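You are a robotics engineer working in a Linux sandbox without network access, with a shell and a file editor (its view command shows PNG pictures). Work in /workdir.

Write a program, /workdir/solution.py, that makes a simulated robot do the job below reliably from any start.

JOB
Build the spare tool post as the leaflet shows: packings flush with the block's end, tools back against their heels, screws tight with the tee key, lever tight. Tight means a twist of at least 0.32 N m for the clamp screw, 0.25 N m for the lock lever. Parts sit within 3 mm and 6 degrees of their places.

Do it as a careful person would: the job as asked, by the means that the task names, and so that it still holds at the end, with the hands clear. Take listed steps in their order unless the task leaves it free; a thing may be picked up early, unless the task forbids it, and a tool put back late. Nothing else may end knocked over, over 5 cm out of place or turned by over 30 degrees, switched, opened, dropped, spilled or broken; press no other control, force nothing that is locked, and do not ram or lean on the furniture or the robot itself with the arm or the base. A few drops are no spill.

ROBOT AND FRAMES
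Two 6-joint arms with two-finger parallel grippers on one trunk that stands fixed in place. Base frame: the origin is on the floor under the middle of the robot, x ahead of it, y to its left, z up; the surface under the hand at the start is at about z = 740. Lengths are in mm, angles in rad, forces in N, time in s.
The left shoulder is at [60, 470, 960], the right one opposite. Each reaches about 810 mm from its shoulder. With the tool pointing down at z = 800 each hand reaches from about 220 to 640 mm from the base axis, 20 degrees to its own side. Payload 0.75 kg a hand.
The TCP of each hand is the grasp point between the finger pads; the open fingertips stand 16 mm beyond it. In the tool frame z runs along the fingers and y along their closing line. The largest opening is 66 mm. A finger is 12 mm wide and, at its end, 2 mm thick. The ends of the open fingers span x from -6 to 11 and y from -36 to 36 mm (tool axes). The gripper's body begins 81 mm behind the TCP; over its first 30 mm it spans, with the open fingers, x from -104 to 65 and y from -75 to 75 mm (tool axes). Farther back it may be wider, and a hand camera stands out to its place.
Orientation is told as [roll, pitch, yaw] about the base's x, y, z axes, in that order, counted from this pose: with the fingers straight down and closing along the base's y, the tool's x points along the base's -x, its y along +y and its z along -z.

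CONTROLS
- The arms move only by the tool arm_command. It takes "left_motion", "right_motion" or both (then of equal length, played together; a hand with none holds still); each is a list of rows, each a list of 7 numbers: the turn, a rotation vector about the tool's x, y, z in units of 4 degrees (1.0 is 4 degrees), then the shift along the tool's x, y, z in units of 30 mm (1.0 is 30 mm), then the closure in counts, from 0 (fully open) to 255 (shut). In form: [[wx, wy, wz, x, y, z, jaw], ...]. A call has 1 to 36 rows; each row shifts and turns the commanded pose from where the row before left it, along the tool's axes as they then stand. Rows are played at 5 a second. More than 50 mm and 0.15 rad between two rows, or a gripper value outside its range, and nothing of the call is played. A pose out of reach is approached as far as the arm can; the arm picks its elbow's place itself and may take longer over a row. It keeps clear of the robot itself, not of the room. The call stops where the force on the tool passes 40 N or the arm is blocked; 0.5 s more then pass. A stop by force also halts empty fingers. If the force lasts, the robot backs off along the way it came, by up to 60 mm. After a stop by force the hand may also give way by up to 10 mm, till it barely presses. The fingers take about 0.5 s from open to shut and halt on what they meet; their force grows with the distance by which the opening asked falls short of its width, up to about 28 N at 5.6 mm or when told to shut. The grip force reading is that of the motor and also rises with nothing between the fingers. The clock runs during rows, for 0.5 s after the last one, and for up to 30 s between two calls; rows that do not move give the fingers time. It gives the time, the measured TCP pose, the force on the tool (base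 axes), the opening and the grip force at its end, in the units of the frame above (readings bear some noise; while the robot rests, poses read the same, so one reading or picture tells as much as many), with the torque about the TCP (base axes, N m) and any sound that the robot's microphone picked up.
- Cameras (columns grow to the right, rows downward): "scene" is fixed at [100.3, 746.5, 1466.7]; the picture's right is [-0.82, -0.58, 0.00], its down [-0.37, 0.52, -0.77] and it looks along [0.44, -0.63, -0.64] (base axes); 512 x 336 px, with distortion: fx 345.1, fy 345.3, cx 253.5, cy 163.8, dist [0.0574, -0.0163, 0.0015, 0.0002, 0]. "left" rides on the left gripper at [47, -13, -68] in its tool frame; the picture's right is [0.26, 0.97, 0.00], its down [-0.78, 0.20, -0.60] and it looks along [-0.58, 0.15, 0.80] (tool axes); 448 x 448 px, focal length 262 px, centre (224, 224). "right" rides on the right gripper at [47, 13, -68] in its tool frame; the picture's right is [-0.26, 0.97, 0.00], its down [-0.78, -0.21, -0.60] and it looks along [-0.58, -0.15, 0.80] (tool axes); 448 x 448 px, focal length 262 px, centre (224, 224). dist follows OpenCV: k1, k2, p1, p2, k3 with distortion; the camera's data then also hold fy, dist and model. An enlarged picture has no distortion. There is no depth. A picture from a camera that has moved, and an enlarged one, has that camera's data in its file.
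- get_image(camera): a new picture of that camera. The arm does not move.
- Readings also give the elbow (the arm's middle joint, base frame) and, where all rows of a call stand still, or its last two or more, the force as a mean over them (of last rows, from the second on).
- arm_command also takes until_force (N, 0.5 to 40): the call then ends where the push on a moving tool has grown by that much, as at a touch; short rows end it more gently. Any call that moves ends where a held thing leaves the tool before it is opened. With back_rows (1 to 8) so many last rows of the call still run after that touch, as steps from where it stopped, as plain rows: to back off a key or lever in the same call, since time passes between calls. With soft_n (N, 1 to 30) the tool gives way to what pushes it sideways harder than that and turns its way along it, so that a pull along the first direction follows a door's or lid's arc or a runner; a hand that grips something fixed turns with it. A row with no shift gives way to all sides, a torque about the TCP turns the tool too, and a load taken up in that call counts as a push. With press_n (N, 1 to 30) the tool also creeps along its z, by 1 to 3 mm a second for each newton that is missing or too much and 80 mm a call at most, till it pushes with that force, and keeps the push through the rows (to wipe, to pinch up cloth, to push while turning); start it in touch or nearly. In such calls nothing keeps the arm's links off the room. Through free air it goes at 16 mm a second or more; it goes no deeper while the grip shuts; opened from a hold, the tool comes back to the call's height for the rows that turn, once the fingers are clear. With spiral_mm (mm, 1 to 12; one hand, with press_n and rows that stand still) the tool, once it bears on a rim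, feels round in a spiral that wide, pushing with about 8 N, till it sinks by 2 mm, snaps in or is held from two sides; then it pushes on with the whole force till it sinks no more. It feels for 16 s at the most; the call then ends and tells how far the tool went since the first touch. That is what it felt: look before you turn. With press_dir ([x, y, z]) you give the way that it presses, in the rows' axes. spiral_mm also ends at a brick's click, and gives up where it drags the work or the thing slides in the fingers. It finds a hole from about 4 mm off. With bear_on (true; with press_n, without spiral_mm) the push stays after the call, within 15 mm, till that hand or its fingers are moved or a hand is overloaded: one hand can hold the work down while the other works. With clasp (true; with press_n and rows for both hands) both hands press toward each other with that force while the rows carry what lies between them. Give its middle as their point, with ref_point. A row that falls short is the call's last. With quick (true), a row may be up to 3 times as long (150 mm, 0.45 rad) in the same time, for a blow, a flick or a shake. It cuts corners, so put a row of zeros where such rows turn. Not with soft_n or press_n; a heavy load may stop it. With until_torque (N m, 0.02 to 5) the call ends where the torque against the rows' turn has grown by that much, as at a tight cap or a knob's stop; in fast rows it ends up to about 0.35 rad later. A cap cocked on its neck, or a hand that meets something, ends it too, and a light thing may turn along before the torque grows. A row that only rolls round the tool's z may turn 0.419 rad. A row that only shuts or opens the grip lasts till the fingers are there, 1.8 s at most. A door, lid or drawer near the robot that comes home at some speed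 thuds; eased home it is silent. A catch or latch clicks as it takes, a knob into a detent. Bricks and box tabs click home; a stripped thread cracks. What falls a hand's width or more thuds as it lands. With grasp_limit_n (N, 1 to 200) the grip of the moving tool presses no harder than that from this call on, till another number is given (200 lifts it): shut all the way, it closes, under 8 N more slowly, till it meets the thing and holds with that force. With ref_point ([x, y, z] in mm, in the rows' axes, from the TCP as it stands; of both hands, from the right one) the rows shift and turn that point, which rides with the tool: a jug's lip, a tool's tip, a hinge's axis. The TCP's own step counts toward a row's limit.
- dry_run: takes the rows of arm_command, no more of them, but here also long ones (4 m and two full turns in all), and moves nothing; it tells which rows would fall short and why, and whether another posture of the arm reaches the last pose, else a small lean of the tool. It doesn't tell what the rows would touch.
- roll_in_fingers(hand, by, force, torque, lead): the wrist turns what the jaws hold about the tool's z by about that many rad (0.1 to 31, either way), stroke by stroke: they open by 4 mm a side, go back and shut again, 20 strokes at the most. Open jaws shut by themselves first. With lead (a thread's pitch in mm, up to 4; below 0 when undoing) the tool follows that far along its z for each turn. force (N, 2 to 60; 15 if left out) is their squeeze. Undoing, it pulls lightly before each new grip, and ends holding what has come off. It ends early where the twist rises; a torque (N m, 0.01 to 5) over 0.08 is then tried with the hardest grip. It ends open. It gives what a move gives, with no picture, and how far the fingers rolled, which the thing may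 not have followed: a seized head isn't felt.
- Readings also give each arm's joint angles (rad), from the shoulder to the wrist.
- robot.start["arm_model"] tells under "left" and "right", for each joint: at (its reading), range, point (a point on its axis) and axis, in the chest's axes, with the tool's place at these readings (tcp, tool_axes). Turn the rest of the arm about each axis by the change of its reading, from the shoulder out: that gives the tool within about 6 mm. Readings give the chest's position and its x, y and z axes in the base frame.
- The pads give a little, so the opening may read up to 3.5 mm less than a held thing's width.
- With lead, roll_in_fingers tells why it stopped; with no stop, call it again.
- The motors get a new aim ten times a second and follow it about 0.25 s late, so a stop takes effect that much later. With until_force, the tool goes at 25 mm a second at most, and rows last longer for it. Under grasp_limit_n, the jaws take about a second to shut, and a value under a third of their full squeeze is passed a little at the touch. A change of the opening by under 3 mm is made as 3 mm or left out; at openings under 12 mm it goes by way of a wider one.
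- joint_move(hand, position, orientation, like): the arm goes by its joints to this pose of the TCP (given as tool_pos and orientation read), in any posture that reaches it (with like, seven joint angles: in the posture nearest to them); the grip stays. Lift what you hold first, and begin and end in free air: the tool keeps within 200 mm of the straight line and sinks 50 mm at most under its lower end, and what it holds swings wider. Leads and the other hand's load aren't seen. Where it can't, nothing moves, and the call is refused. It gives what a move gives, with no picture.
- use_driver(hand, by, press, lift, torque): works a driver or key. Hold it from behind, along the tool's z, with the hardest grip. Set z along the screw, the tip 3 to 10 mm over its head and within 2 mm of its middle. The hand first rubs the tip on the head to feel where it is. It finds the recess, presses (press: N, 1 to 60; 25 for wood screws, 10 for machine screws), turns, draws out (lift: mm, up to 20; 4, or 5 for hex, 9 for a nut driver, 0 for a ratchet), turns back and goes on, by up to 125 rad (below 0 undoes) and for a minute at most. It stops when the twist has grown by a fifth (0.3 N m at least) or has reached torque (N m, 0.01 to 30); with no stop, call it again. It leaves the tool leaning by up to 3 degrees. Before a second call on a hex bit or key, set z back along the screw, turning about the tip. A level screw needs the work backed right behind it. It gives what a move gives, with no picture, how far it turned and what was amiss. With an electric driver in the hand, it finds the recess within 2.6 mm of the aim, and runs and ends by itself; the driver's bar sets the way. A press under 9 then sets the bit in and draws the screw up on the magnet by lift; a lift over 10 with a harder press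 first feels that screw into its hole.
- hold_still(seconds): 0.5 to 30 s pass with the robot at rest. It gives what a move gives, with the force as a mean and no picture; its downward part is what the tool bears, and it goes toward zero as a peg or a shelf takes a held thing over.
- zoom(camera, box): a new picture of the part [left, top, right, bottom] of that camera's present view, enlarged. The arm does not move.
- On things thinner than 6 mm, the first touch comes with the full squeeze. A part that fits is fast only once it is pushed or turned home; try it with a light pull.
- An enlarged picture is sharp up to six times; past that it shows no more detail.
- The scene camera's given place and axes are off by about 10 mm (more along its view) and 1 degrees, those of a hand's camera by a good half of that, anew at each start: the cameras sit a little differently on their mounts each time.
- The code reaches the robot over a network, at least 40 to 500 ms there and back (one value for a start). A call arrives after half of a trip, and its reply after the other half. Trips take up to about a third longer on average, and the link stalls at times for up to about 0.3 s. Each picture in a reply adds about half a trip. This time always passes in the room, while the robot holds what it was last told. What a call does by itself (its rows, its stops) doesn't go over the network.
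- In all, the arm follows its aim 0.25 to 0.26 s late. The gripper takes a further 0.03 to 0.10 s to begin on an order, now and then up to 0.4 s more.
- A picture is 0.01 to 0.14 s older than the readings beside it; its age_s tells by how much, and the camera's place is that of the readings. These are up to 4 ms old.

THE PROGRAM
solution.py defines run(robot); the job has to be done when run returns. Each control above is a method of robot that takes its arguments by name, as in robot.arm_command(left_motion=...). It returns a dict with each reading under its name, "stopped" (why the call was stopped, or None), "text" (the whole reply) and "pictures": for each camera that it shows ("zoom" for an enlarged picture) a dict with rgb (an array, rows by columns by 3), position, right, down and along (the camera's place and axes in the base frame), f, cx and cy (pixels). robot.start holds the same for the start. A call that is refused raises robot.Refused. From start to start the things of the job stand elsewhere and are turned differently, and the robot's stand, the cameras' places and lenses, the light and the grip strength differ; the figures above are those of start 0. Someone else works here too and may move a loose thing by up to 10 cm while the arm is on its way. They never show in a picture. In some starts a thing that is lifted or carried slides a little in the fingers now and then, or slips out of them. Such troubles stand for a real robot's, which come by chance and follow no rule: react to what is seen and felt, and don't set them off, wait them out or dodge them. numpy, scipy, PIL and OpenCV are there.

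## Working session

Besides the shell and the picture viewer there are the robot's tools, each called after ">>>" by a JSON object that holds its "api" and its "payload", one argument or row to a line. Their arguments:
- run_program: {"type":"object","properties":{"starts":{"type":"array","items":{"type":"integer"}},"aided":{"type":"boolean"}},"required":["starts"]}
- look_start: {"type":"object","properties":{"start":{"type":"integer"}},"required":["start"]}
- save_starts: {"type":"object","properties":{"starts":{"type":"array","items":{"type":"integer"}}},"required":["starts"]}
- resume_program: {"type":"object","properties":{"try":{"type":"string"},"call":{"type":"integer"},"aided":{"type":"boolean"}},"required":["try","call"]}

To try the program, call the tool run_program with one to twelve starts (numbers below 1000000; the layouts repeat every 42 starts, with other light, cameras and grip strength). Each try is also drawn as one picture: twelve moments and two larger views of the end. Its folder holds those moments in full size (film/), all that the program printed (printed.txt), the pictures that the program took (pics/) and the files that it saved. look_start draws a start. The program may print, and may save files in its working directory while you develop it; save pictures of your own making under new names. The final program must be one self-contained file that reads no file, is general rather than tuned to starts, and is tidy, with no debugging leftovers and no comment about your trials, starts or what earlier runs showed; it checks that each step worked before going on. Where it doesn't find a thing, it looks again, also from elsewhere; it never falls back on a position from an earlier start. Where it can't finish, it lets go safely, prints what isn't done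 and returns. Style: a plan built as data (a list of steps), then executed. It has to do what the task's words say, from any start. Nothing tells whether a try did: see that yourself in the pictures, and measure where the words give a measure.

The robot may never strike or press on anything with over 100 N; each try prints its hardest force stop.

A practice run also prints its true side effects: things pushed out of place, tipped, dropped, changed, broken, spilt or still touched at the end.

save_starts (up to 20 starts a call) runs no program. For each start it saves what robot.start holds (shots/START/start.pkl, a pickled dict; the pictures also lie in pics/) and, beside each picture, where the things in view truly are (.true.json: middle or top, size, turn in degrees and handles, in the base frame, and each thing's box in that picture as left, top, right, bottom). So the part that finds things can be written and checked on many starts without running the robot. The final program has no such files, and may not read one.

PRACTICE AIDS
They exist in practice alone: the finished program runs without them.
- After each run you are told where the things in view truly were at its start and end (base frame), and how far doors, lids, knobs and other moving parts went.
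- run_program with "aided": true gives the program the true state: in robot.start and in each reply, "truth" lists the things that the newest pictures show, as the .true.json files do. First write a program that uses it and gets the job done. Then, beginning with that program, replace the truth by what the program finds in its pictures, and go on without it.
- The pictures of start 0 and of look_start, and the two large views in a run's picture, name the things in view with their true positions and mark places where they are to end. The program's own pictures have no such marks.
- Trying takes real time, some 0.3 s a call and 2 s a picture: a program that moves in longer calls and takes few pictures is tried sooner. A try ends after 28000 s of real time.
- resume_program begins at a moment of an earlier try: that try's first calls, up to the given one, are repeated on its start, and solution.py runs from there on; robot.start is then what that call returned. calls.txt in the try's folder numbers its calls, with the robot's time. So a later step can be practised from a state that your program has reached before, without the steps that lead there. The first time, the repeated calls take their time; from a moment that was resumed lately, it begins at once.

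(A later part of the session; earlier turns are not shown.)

```bash
cd /workdir && cat src/8_handle.py
```

```text
# ---------------------------------------------------------------- taking, gauging and putting

def close_on(cell, arm, thing, T, g, skew=0.0):
    """Shuts the fingers on a thing that is at T, with its grasp g."""
    G, width = (column[g] for column in grasps(thing.kind)[:2])
    opening = opening_for(width, skew)
    cell.travel(arm, skewed(T @ G, skew) @ at(z=-LOOK), max(WIDE, opening), thing is not arm.twin.held)
    view = cell.aimed(cell.view(arm, apply(T, thing.shape.corners), 1.4), thing)
    fits = [refine(thing.shape, start, belief((0.7, 0.7, 3), (2, 2, 1)), [view], pivot=apply(start, thing.shape.middle))
            for start in (T, view.slid(thing.shape, T, 4 * view.scale(T[:3, 3]), level=True))]
    fit = max(fits, key=lambda f: f.score + view.overlap(thing.shape, f.pose))
    if fit.score < 0.3:
        raise Trouble(f'the {thing.kind} is not where it was')
    thing.pose, tool = fit.pose, skewed(fit.pose @ G, skew)
    arm.grip(opening)
    for back in (7, 0):
        arm.glide(tool @ at(z=-back), step=8)
        arm.settle(tool @ at(z=-back), sideways=1.2, height=1.0)
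    arm.grip(0, grasp_limit_n=200)
    if skew:
        arm.grip(0)
    arm.held, arm.grasp, arm.width, thing.in_hand = thing, g, width, inv(G)
    arm.check_hold()


def draw_near(cell, arm, distance):
    """Drags the held thing over the table, so much nearer to the shoulder."""
    points, toward = cell.obstacles(), arm.azimuth(arm.pose[:3, 3]) + np.pi
    ends = [at(*apply(rz(toward + aside), distance / np.cos(aside) * X)) @ arm.pose
            for aside in np.array([0, 25, -25, 50, -50]) * DEG]
    end = max(ends, key=lambda end: min(2, *[arm.clearance(at(z=4) @ T, arm.opening, points) for T in between(arm.pose, end)]))
    arm.glide(end, step=6, free=False)


def take(cell, stance, a, g):
    """Lifts a thing out of its stance, and off the stud if it is on it."""
    arm, thing = cell.arms[a], stance.thing
    close_on(cell, arm, thing, stance.choice(a, g), g, stance.skew)
    if cell.on_stud(thing):
        arm.glide(levelled(thing.pose) @ inv(thing.in_hand), free=False)
    elif distance := overreach(arm, thing.kind, arm.pose):
        draw_near(cell, arm, distance)
    threaded = cell.slide.pose[2, 3] + STUD_TOP - apply(thing.pose, thing.shape.corners)[:, 2].min()
    arm.way_out = at(z=max(45, cell.on_stud(thing) * (threaded + 10))) @ arm.pose
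    arm.glide(arm.way_out, step=8, free=False)
    arm.check_hold()
    return arm


def let_go(arm, back=LOOK):
    if arm.held is not arm.twin.held:
        arm.held.pose = arm.pose @ arm.held.in_hand
    arm.held = None
    T = arm.pose
    arm.queue(arm.aim(arm.q, 0))
    arm.grip(opening_for(arm.width))
    arm.glide(T @ at(z=-back), step=8, free=False)


def find_in_hand(arm, views):
    """Measures how the held thing sits between the fingers, where it may have turned or slid."""
    thing, best = arm.held, None
    arm.check_hold()
    for turn, slide in ((at(), 0), (at(), 5), (ry(0.2), 0), (ry(-0.2), 0), (at(), 10), (ry(0.4), 0), (ry(-0.4), 0),
                        (rz(0.2), 0), (rz(-0.2), 0)):
        start = at(z=-slide) @ arm.pose @ about(TIP, turn) @ thing.in_hand
        prior = belief((2, 6, 2), (3, 1.5, 3), arm.pose)
        fit = refine(thing.shape, start, prior, views, (10, 7, 5, 3, 2, 1.3, 1), apply(arm.pose, TIP))
        best = fit if best is None or fit.score > best.score + 0.08 else best
        if best.score > 0.6:
            break
    if best.score < 0.34:
        raise Trouble(f'the {thing.kind} is not seen in the fingers')
    thing.pose, thing.in_hand = best.pose, inv(arm.pose) @ best.pose


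def set_down(cell, arm, T):
    thing = arm.held
    cell.travel(arm, at(z=30) @ T @ inv(thing.in_hand))
    find_in_hand(arm, [cell.aimed(cell.view(arm, apply(arm.pose @ thing.in_hand, thing.shape.corners), 1.5), thing)])
    for height in (6, -1):
        arm.glide(at(z=height) @ T @ inv(thing.in_hand), step=6, free=height > 0)
    let_go(arm)
    thing.pose = T


def move_aside(cell, thing):
    """Sets a loose thing down on a free part of the table."""
    start, a, g, end = plan_transfer(cell, thing, [Stance(cell, thing, T) for T in resting_poses(cell, thing)])
    set_down(cell, take(cell, start, a, g), end.choice(a, g))


def covering(cell, thing):
    """A loose part that lies on this thing, or None."""
    for other in cell.standing(thing):
        if other.kind in PINCHES and not other.mounted and other.middle[2] > thing.middle[2] + 2:
            if room(thing.shape, thing.pose, apply(other.pose, other.shape.skin[0]), floor=False) < 2.5:
                return other


def perches(cell, kind, axes):
    """Poses at which a part that was let go over the post, turned about so, may have come to rest on it."""
    if kind == 'screw':
        holes = [hole for number, hole in enumerate(SCREW_HOLES) if (kind, number) not in cell.fitted]
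        return [cell.block.pose @ at(*hole - LEAD_IN * Z) for hole in holes]
    leans = [at()] + [turn @ rx(15 * DEG) @ inv(turn) for turn in turns(6)]
    return [pose(T @ levelled(axes), apply(cell.slide.pose, z * Z)) for z in range(0, 97, 6) for T in leans if kind in BORED]


def is_there(cell, thing):
    """Looks closely at a loose thing, on the table or on the post, and corrects its pose."""
    if thing.middle[2] < cell.slide.pose[2, 3] or length((thing.middle - cell.slide.pose[:3, 3])[:2]) > 80:
        return cell.inspect(thing)
    with contextlib.suppress(Missing):
        examine(cell, thing, cell.slide, perches(cell, thing.kind, thing.pose))
        return True
    return False


def locate(cell, kind):
    """A loose thing of this kind, freshly looked at.  It is sought all over the table, and then on the post."""
    for shift, swing in (((0, 0), 0.0), ((40, -50), 0.5), ((-20, 50), -0.5), (None, None)):
        loose = [t for t in cell.all(kind) if not t.mounted]
        thing = min(loose, key=lambda t: length(t.middle - cell.slide.middle) / 100 - t.middle[2], default=None)
        if thing and is_there(cell, thing):
            return thing
        if shift:
            cell.survey(shift, swing)
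            cell.fallen.add(kind)
    if (poses := perches(cell, kind, at())) and is_there(cell, thing := Thing(kind, poses[len(poses) // 2])):
        cell.things = [t for t in cell.things if t not in loose] + [thing]
        return thing
    raise Trouble(f'no {kind} is found')


def fetch(cell, thing, goals):
    """Gets a thing into a hand so that it can go to one of its goals; returns the arm and the pose to go to."""
    if (other := covering(cell, thing)) and cell.inspect(other):
        move_aside(cell, other)
        thing = locate(cell, thing.kind)
    for _ in range(5):
        start, a, g, end = plan_transfer(cell, thing, stances := goals(thing))
        arm = take(cell, start, a, g)
        if end in stances:
            return arm, end.choice(a, g)
        set_down(cell, arm, end.choice(a, g))
        if not cell.inspect(thing):
            break
    raise Trouble(f'the {thing.kind} could not be taken the right way round')


def meeting_places(cell, thing):
    """Poses in free air at which the hands may pass a thing, with their costs."""
    tilts, points = (0, 45, -45, 90, -90) if thing.kind in cell.fallen else [0], cell.obstacles(thing)
    places = [at(x, y, z) @ turn @ rx(tilt * DEG) for x in (410, 480) for y in range(-210, 211, 70) for z in (840, 920)
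              for turn in turns(24) for tilt in tilts]
    places = np.array([T for T in places if room(thing.shape, T, points) > 20])
    return places, 2 * (length(places[:, :2, 3] - cell.slide.middle[:2]) < 130) + (places[:, 2, 3] - TABLE) / 200


def hands_fit(kind, *pair):
    """Tells whether, with these two grasps, each hand can come and go while the other one holds the thing."""
    G, widths, _ = grasps(kind)
    skins = [apply(G[g], gripper_shape(round(widths[g] + SPARE)).skin[0]) for g in pair]
    return all(room(gripper_shape(WIDE if back == LOOK else round(widths[g] + 2 * SPARE)), G[g] @ at(z=-back), skin, False) > 7
               for back in (0, 20, LOOK) for g, skin in zip(pair, skins[::-1]))


class Relay:
    """The ways to pass a thing from hand to hand: costs by the grasps of the left and of the right hand."""

    def __init__(self, cell, thing):
        self.kind, self.points, G = thing.kind, cell.obstacles(thing), grasps(thing.kind)[0]
        self.places, costs = meeting_places(cell, thing)
        self.ease = np.float32([[strain(arm, [self.places @ H, self.places @ H @ at(z=-70)]) + costs / 2 for H in G]
                                for arm in cell.arms])
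        self.costs = np.array([(row[fine] + self.ease[1][:, fine]).min(1, initial=np.inf) + 4
                               for row, fine in zip(self.ease[0], self.ease[0] < np.inf)])
        for point, least in ((TIP, 25), (-100 * Z, 125)):
            spots = (G @ at(*point))[:, :3, 3]
            self.costs[length(spots[:, None] - spots) < least] = np.inf

    def place(self, left, right):
        """The best free place to meet with these grasps.  If there is none, they are ruled out."""
        totals, holds = self.ease[0, left] + self.ease[1, right], grasps(self.kind)[0][[left, right]]
        for T in self.places[totals.argsort()[:hands_fit(self.kind, left, right) * min(12, (totals < np.inf).sum())]]:
            if all(room(gripper_shape(WIDE), T @ H, self.points) > 20 for H in holds):
                return T
        self.costs[left, right] = np.inf

    def chain(self, firsts, lasts):
        """The cheapest first arm and grasp; then, for each hand-over, its place and the taker's grasp."""
        while True:
            links, to_go = np.array([self.costs, self.costs.T]), [lasts]
            for _ in range(3):
                to_go.append(np.minimum(lasts, (links + to_go[-1][::-1, None]).min(2)))
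            if (totals := firsts + to_go.pop()).min() == np.inf:
                raise Unreachable(f'the hands cannot pass the {self.kind}')
            (a, g), passes = (first := np.unravel_index(totals.argmin(), totals.shape)), []
            while to_go and (sums := links[a, g] + to_go.pop()[1 - a]).min() < lasts[a, g]:
                taken = sums.argmin()
                passes.append((self.place(*(g, taken)[::1 - 2 * a]), taken))
                a, g = 1 - a, taken
            if all(T is not None for T, _ in passes):
                return first, passes


def plan_relay(cell, thing, firsts, lasts):
    """How to get from a first to a last hold on a thing, by costs for each arm and grasp; as in Relay.chain."""
    if (totals := firsts + lasts).min() < firsts.min() + lasts.min() + 9:
        return np.unravel_index(totals.argmin(), totals.shape), []
    return Relay(cell, thing).chain(firsts, lasts)


def hand_over(cell, giver, T, g):
    """Passes the held thing, at the pose T, to the other hand."""
    taker, thing = giver.twin, giver.held
    cell.travel(giver, T @ inv(thing.in_hand))
    close_on(cell, taker, thing, giver.pose @ thing.in_hand, g)
    let_go(giver, 70)
    taker.check_hold()
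    return taker


def watch(cell, arm, points):
    """Brings the other hand's camera to where it sees these points, across this hand's line of sight."""
    other, centre, options = arm.twin, points.mean(0), []
    sight = unit((centre - (arm.pose @ arm.lens)[:3, 3])[:2])
    blockers = [(gripper_shape(round(arm.opening)), arm.pose)] + [(t.shape, t.pose) for t in cell.things if t.mounted]
    near = max(230, length(centre - shoulder(other.side)) - 540)
    poses = [other.looking(centre, distance, other.azimuth(centre) + swing * DEG, tilt * DEG, pixel=(0, -0.36))
             for distance, swing, tilt in itertools.product((near, near + 60), range(-75, 76, 15), (25, 40, 55))]
    for k, T in enumerate([other.pose] + poses):
        camera = T @ other.lens
        eye, (x, y, z) = camera[:3, 3], apply(inv(camera), centre)
        if other.leeway(T) > 0.03 and abs(x) < 0.3 * z and -0.55 * z < y < -0.2 * z and z < near + 70:
            hidden = np.any([shape.hides(apply(inv(U), eye), apply(inv(U), points)) for shape, U in blockers], 0).mean()
            ray = unit(centre - eye)
            cost = 3 * hidden + 1.5 * (unit(ray[:2]) @ sight) ** 2 + 2 * (ray[2] + 0.5) ** 2 + z / 500 - 0.3 * (k == 0)
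            options.append((cost, k, T))
    for _, k, T in sorted(options):
        if k == 0 and other.jaw == 0:
            return
        if cell.apart(other, other.joints(T)) > 35 and room(gripper_shape(66), T, cell.obstacles()) > 20:
            cell.open_jaw(other, OPEN)
            way = cell.free_way(other, other.joints(T))
            if way and min(cell.apart(other, q) for q in way) > 15:
                return other.arrive(way)
    raise Unreachable('the other hand finds no place to watch from')


def anchor(cell, views, base):
    """Corrects each view's camera so that the base is seen where it is known to be."""
    for view in views:
        cell.aimed(view, base)
        start = base.pose if base.mounted else view.slid(base.shape, base.pose, 14 * view.scale(view.target))
        fit = refine(base.shape, start, belief(0.3, 1.5), [view], (8, 5, 3, 2, 1.3, 1), view.target)
        if fit.score > 0.3 and fit.points > 15:
            view.camera = base.pose @ inv(fit.pose) @ view.camera


def remeasure(cell, views, thing, guesses=()):
    """Fits a thing anew, from its last pose and from the guesses; tells whether it was seen clearly."""
    views, tilt = [cell.aimed(view, thing) for view in views], 3 if cell.on_stud(thing) and not thing.mounted else 0.7
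    fits = [refine(thing.shape, T, belief((tilt, tilt, 3), (2, 2, 1.5)), views, (10, 7, 5, 3, 2, 1.3, 1),
                   apply(T, thing.shape.middle)) for T in (thing.pose, *guesses)]
    fits = [fit for fit in fits if fit.score > 0.4 and shows_colours(views, thing.shape, fit.pose)]
    if fits:
        cell.move(thing, max(fits, key=lambda f: f.score).pose)
    return bool(fits)


def gauge(cell, arm, thing, base, guesses=()):
    """Measures a thing against its base with both cameras, and returns their views."""
    held = thing is arm.held
    skin = thing.shape.skin[0]
    points = apply(arm.pose @ thing.in_hand if held else thing.pose, skin[length(skin) < 70])
    watch(cell, arm, points[::len(points) // 24])
    ground = cell.slide if base.mounted else base
    around = apply(ground.pose, 36 * circle(8) if base.mounted else base.shape.corners)
    points = np.concatenate([points, around, *[apply(T, thing.shape.corners) for T in guesses]])
    views = [cell.view(a, points, 1.1) for a in cell.arms]
    for view in views:
        view.target = points.mean(0)
    anchor(cell, views, ground)
    if base is not ground and remeasure(cell, views, base):
        anchor(cell, views, base)
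    if held:
        find_in_hand(arm, [cell.aimed(view, thing) for view in views])
    elif not remeasure(cell, views, thing, guesses):
        raise Missing(f'the {thing.kind} is not seen in its place')
    return views


def examine(cell, thing, base, guesses=()):
    """Brings both cameras to a thing on the post and measures it.  If it is gone, it no longer counts as fitted."""
    arm = cell.nearest_arm(thing.middle + 5 * (thing.middle - cell.slide.pose[:3, 3]) * Y)
    for swing in (0, 0.5, -0.5):
        if cell.look_from_above(arm, thing.middle, 200, swing, 30):
            with contextlib.suppress(Missing):
                return gauge(cell, arm, thing, base, guesses)
    cell.unfit(thing)
    raise Missing(f'the {thing.kind} is not on the post')


def can_bring(cell, arm, T):
    """Tells whether the hand still has reach and room, with the thing at T as it now sits in the fingers."""
    goal = T @ inv(arm.held.in_hand)
    return arm.leeway(goal) > -0.08 and room(gripper_shape(round(arm.width)), goal, cell.obstacles()) > -4


def bring(cell, arm, T, **tolerances):
    """Moves the held thing to a pose through free air, taking most care of its origin."""
    goal = T @ inv(arm.held.in_hand)
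    if not can_bring(cell, arm, T):
        raise Trouble(f'the {arm.held.kind} sits too askew in the fingers')
    if length(gap(goal, arm.pose) * [50, 50, 50, 1, 1, 1]) > 5:
        arm.glide(goal, step=8)
    arm.settle(goal, arm.held.in_hand[:3, 3], **tolerances)


def shift(cell, thing, motion, riders=()):
    """Takes hold of a thing on the post and moves it a little, with whatever rides on it."""
    stance = Stance(cell, thing, thing.pose, [motion], turns(1), riders=riders)
    a, g = stance.best(np.where(stance.widths < 10 * len(riders), np.inf, 0))
    arm = cell.arms[a]
    close_on(cell, arm, thing, thing.pose, g)
    arm.glide(motion @ arm.pose, step=2, free=False)
    let_go(arm)
    return arm


def feel_in(arm, T):
    """Presses the held thing toward a pose, in growing circles; tells whether it has sunk there and slides on."""
    def sinks(way):
        arm.glide(*[U @ inv(arm.held.in_hand) for U in way], step=3, free=False)
        say('   entry', gap(way[-1], arm.pose @ arm.held.in_hand)[3:], FT(arm)[0])
        return (arm.pose @ arm.held.in_hand)[2, 3] < way[-1][2, 3] + 6

    circles = [[T]] + [[at(*offset) @ T for offset in radius * circle(12)] for radius in (1.3, 2.6, 4, 5.5)]
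    return any(map(sinks, circles)) and sinks([at(z=-6) @ T])


def line_up(cell, arm, base, aim, slack):
    """Brings the held thing to the pose aim(), by what the cameras show."""
    for _ in range(4):
        gauge(cell, arm, arm.held, base)
        off = gap(aim(), arm.held.pose)
        bring(cell, arm, aim(), height=0.8)
        say('   lined', arm.held.kind, off[:3] / DEG, off[3:], 'left', gap(aim(), arm.pose @ arm.held.in_hand)[3:])
        if (abs(off) < np.multiply(slack, [DEG] * 3 + [1] * 3)).all():
            return


def thread_on(cell, thing, base, seat, hovers):
    """Lowers a part over the stud onto its seat, lining it up at each of the hovering heights."""
    arm, seat = fetch(cell, thing, lambda t: [Stance(cell, t, seat, [at(z=h) for h in (hovers[-1] / 2, *hovers)])])
    thing, seat[:2, 3] = arm.held, base.pose[:2, 3]
    cell.travel(arm, at(z=hovers[0] + 6) @ seat @ inv(thing.in_hand))
    for hover, below in zip(hovers, [*hovers[1:], 0]):
        for _ in range(3):
            line_up(cell, arm, cell.slide, lambda: at(z=hover) @ seat, (3, 3, 3, 3, 3, 20))
            if feel_in(arm, at(z=hover - 15) @ seat):
                break
        else:
            raise Trouble(f'the {thing.kind} does not go on')
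        arm.glide(at(z=below + 2 * (below > 0)) @ seat @ inv(thing.in_hand), step=6, free=False)
    gauge(cell, arm, thing, cell.slide)
    say('   seated', G(thing.pose, seat), FT(arm)[0])
    if thing.pose[2, 3] > seat[2, 3] + 4:
        wiggle = [at(z=-4) @ seat @ rz(turn * DEG) @ inv(thing.in_hand) for turn in (0, 5, -5, 10, -10, 0)]
        arm.glide(*wiggle, step=3, turn=0.04, free=False)
    let_go(arm)
    gauge(cell, arm, thing, cell.slide, [seat])
    say('   released', G(thing.pose, seat), tr(thing.kind, thing.middle))
    return thing


def easiest(cell, thing, ways, opening, margin=2.0):
    """Of several ways, each a list of tool poses, the one that an arm takes most easily; and that arm."""
    points = cell.obstacles(thing)
    costs = [(float(strain(arm, way)), a, k) for a, arm in enumerate(cell.arms) for k, way in enumerate(ways)]
    for cost, a, k in sorted(costs):
        if cost < np.inf and all(room(gripper_shape(opening), T, points) > margin for T in ways[k]):
            return cell.arms[a], k
    raise Unreachable(f'no hand can get at the {thing.kind}')


def place_in_slot(cell, kind, slot):
    """Where a packing belongs, or a tool against the heel of its packing: x is toward the tool's tip, y outward."""
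    place = cell.block.pose @ PACKING_PLACES[slot]
    if kind == 'packing':
        return place
    return place @ at(apply(inv(place), cell.fitted['packing', slot].pose[:3, 3])[0]) @ ON_PACKING


def swung_out(cell, kind, slot):
    """The poses of a part that has swung out of its slot, about either corner of the block's web."""
    web = cell.block.pose @ turns(2)[slot]
    return [about(apply(web, (-26 * way, 14.5, 0)), rz(way * angle * DEG)) @ cell.fitted[kind, slot].pose
            for way in (1, -1) for angle in (6, 12, 19)]


def slide_in(cell, kind, slot, entry, end, lift):
    """Brings a packing or a tool into its slot from the side.  It enters, and ends, so far ahead of its place."""
    def seat(x, y, z):
        return place_in_slot(cell, kind, slot) @ at(x, y, z)

    def mouth():
        """Where a tool enters with the most room for itself and the fingers, between the heel and the block."""
        points, hand = cell.obstacles(), gripper_shape(round(arm.width))
        return entry if kind == 'packing' else max(np.arange(2, 7, 0.5), key=lambda x: min(
            x, *[room(hand, seat(x, y, lift) @ inv(thing.in_hand), points) for y in (1, 5, 9, 13)]))

    outward = [at(y=y * (1, -1)[slot]) for y in (13, 26)]
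    arm, _ = fetch(cell, locate(cell, kind), lambda t: [Stance(cell, t, seat(entry, 0, lift), outward)])
    thing = arm.held
    cell.travel(arm, seat(entry, 28, lift + 3) @ inv(thing.in_hand))
    for _ in range(3):
        line_up(cell, arm, cell.block, lambda: seat(mouth(), 17, lift), (3, 1.2, 2, 3, 20, 2))
        ahead = mouth()
        for y in (14.5, 11, 7.5, 4, 1):
            bring(cell, arm, seat(ahead, y, lift), height=0.6, tries=3, free=False)
            say('      step', ahead, y, G(arm.pose @ thing.in_hand, seat(ahead, y, lift)))
            if length(gap(arm.pose @ thing.in_hand, seat(ahead, y, lift))[3:]) > 2.5:
                break
        views = gauge(cell, arm, thing, cell.block)
        if kind == 'tool' and not (remeasure(cell, views, cell.fitted['packing', slot], swung_out(cell, 'packing', slot))
                                   and abs(misplacement(cell, 'packing', slot)[2]) < 5 * DEG):
            break
        say('   inside', G(thing.pose, seat(ahead, 1, lift)))
        if length(gap(seat(ahead, 1, lift), thing.pose)[3:]) < 4:
            bring(cell, arm, seat(end, 0.2, lift / 2), tries=3, free=False)
            arm.glide(seat(end, 0.2, -0.7) @ inv(thing.in_hand), step=2, free=False)
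            thing.mounted, cell.fitted[kind, slot] = True, thing
            return let_go(arm)
        arm.glide(at(y=(1, -1)[slot] * 12) @ arm.pose, step=3, free=False)
    raise Trouble(f'the {kind} does not go into its slot')


def push_flush(cell, packing, short):
    """Pushes a packing on with one fingertip until the other one meets the block's end."""
    ways = [[cell.block.pose @ at(-26 - back, -15, 12.4) @ tool_axes(0, tilt * DEG) @ at(2.1, 0, -16)
             for back in (short + 12, short + 4, 3)] for tilt in range(35, 70, 5)]
    arm, k = easiest(cell, packing, ways, 14)
    cell.travel(arm, ways[k][0], 14)
    before = cell.block.pose
    gauge(cell, arm, packing, cell.block)
    _, near, end = cell.block.pose @ inv(before) @ ways[k]
    arm.glide(near, step=5)
    arm.settle(near, height=0.6)
    arm.glide(at(4) @ end, step=2.5, free=False)
    arm.glide(at(-20, 0, 15) @ end, free=False)
    return arm


def misplacement(cell, kind, slot):
    """How far a part lies ahead of its place in a slot, how far outward and how it is turned; and the worst of these."""
    turn, ahead, outward = gap(inv(place_in_slot(cell, kind, slot)) @ cell.fitted[kind, slot].pose, np.eye(4))[2:5]
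    ahead = max(ahead, 0) if kind == 'tool' else ahead
    say('   off', kind, slot, np.array([ahead, outward, turn / DEG]), parts())
    return ahead, outward, turn, max(abs(ahead), 0.75 * abs(outward), abs(turn) / (2.3 * DEG))


def set_right(cell, slot, slack):
    """Measures the packing and the tool in a slot, and moves them until they are in their places."""
    things = [cell.fitted[kind, slot] for kind in ('tool', 'packing') if (kind, slot) in cell.fitted]
    views = examine(cell, things[0], cell.block, swung_out(cell, things[0].kind, slot))
    for _ in range(5):
        if len(things) > 1 and not remeasure(cell, views, things[1]):
            examine(cell, things[1], cell.block, swung_out(cell, 'packing', slot))
        thing = next((t for t in things if misplacement(cell, t.kind, slot)[3] > slack), None)
        if thing is None:
            return
        (ahead, outward, turn, worst), place = misplacement(cell, thing.kind, slot), place_in_slot(cell, thing.kind, slot)
        try:
            if slot == 1 and ahead > slack and len(things) == 1:
                arm = push_flush(cell, thing, ahead)
            else:
                arm = shift(cell, thing, place @ inv(place @ at(ahead, outward) @ rz(turn)), things[:things.index(thing)])
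        except Unreachable:
            if worst < 2.9:
                return
            raise
        place = place_in_slot(cell, things[0].kind, slot)
        views = gauge(cell, arm, things[0], cell.block, [place @ at(x * np.sign(ahead)) for x in np.arange(0, abs(ahead), 3)])
        slack += 0.3
    raise Trouble('the parts in the slot do not come to their places')
```

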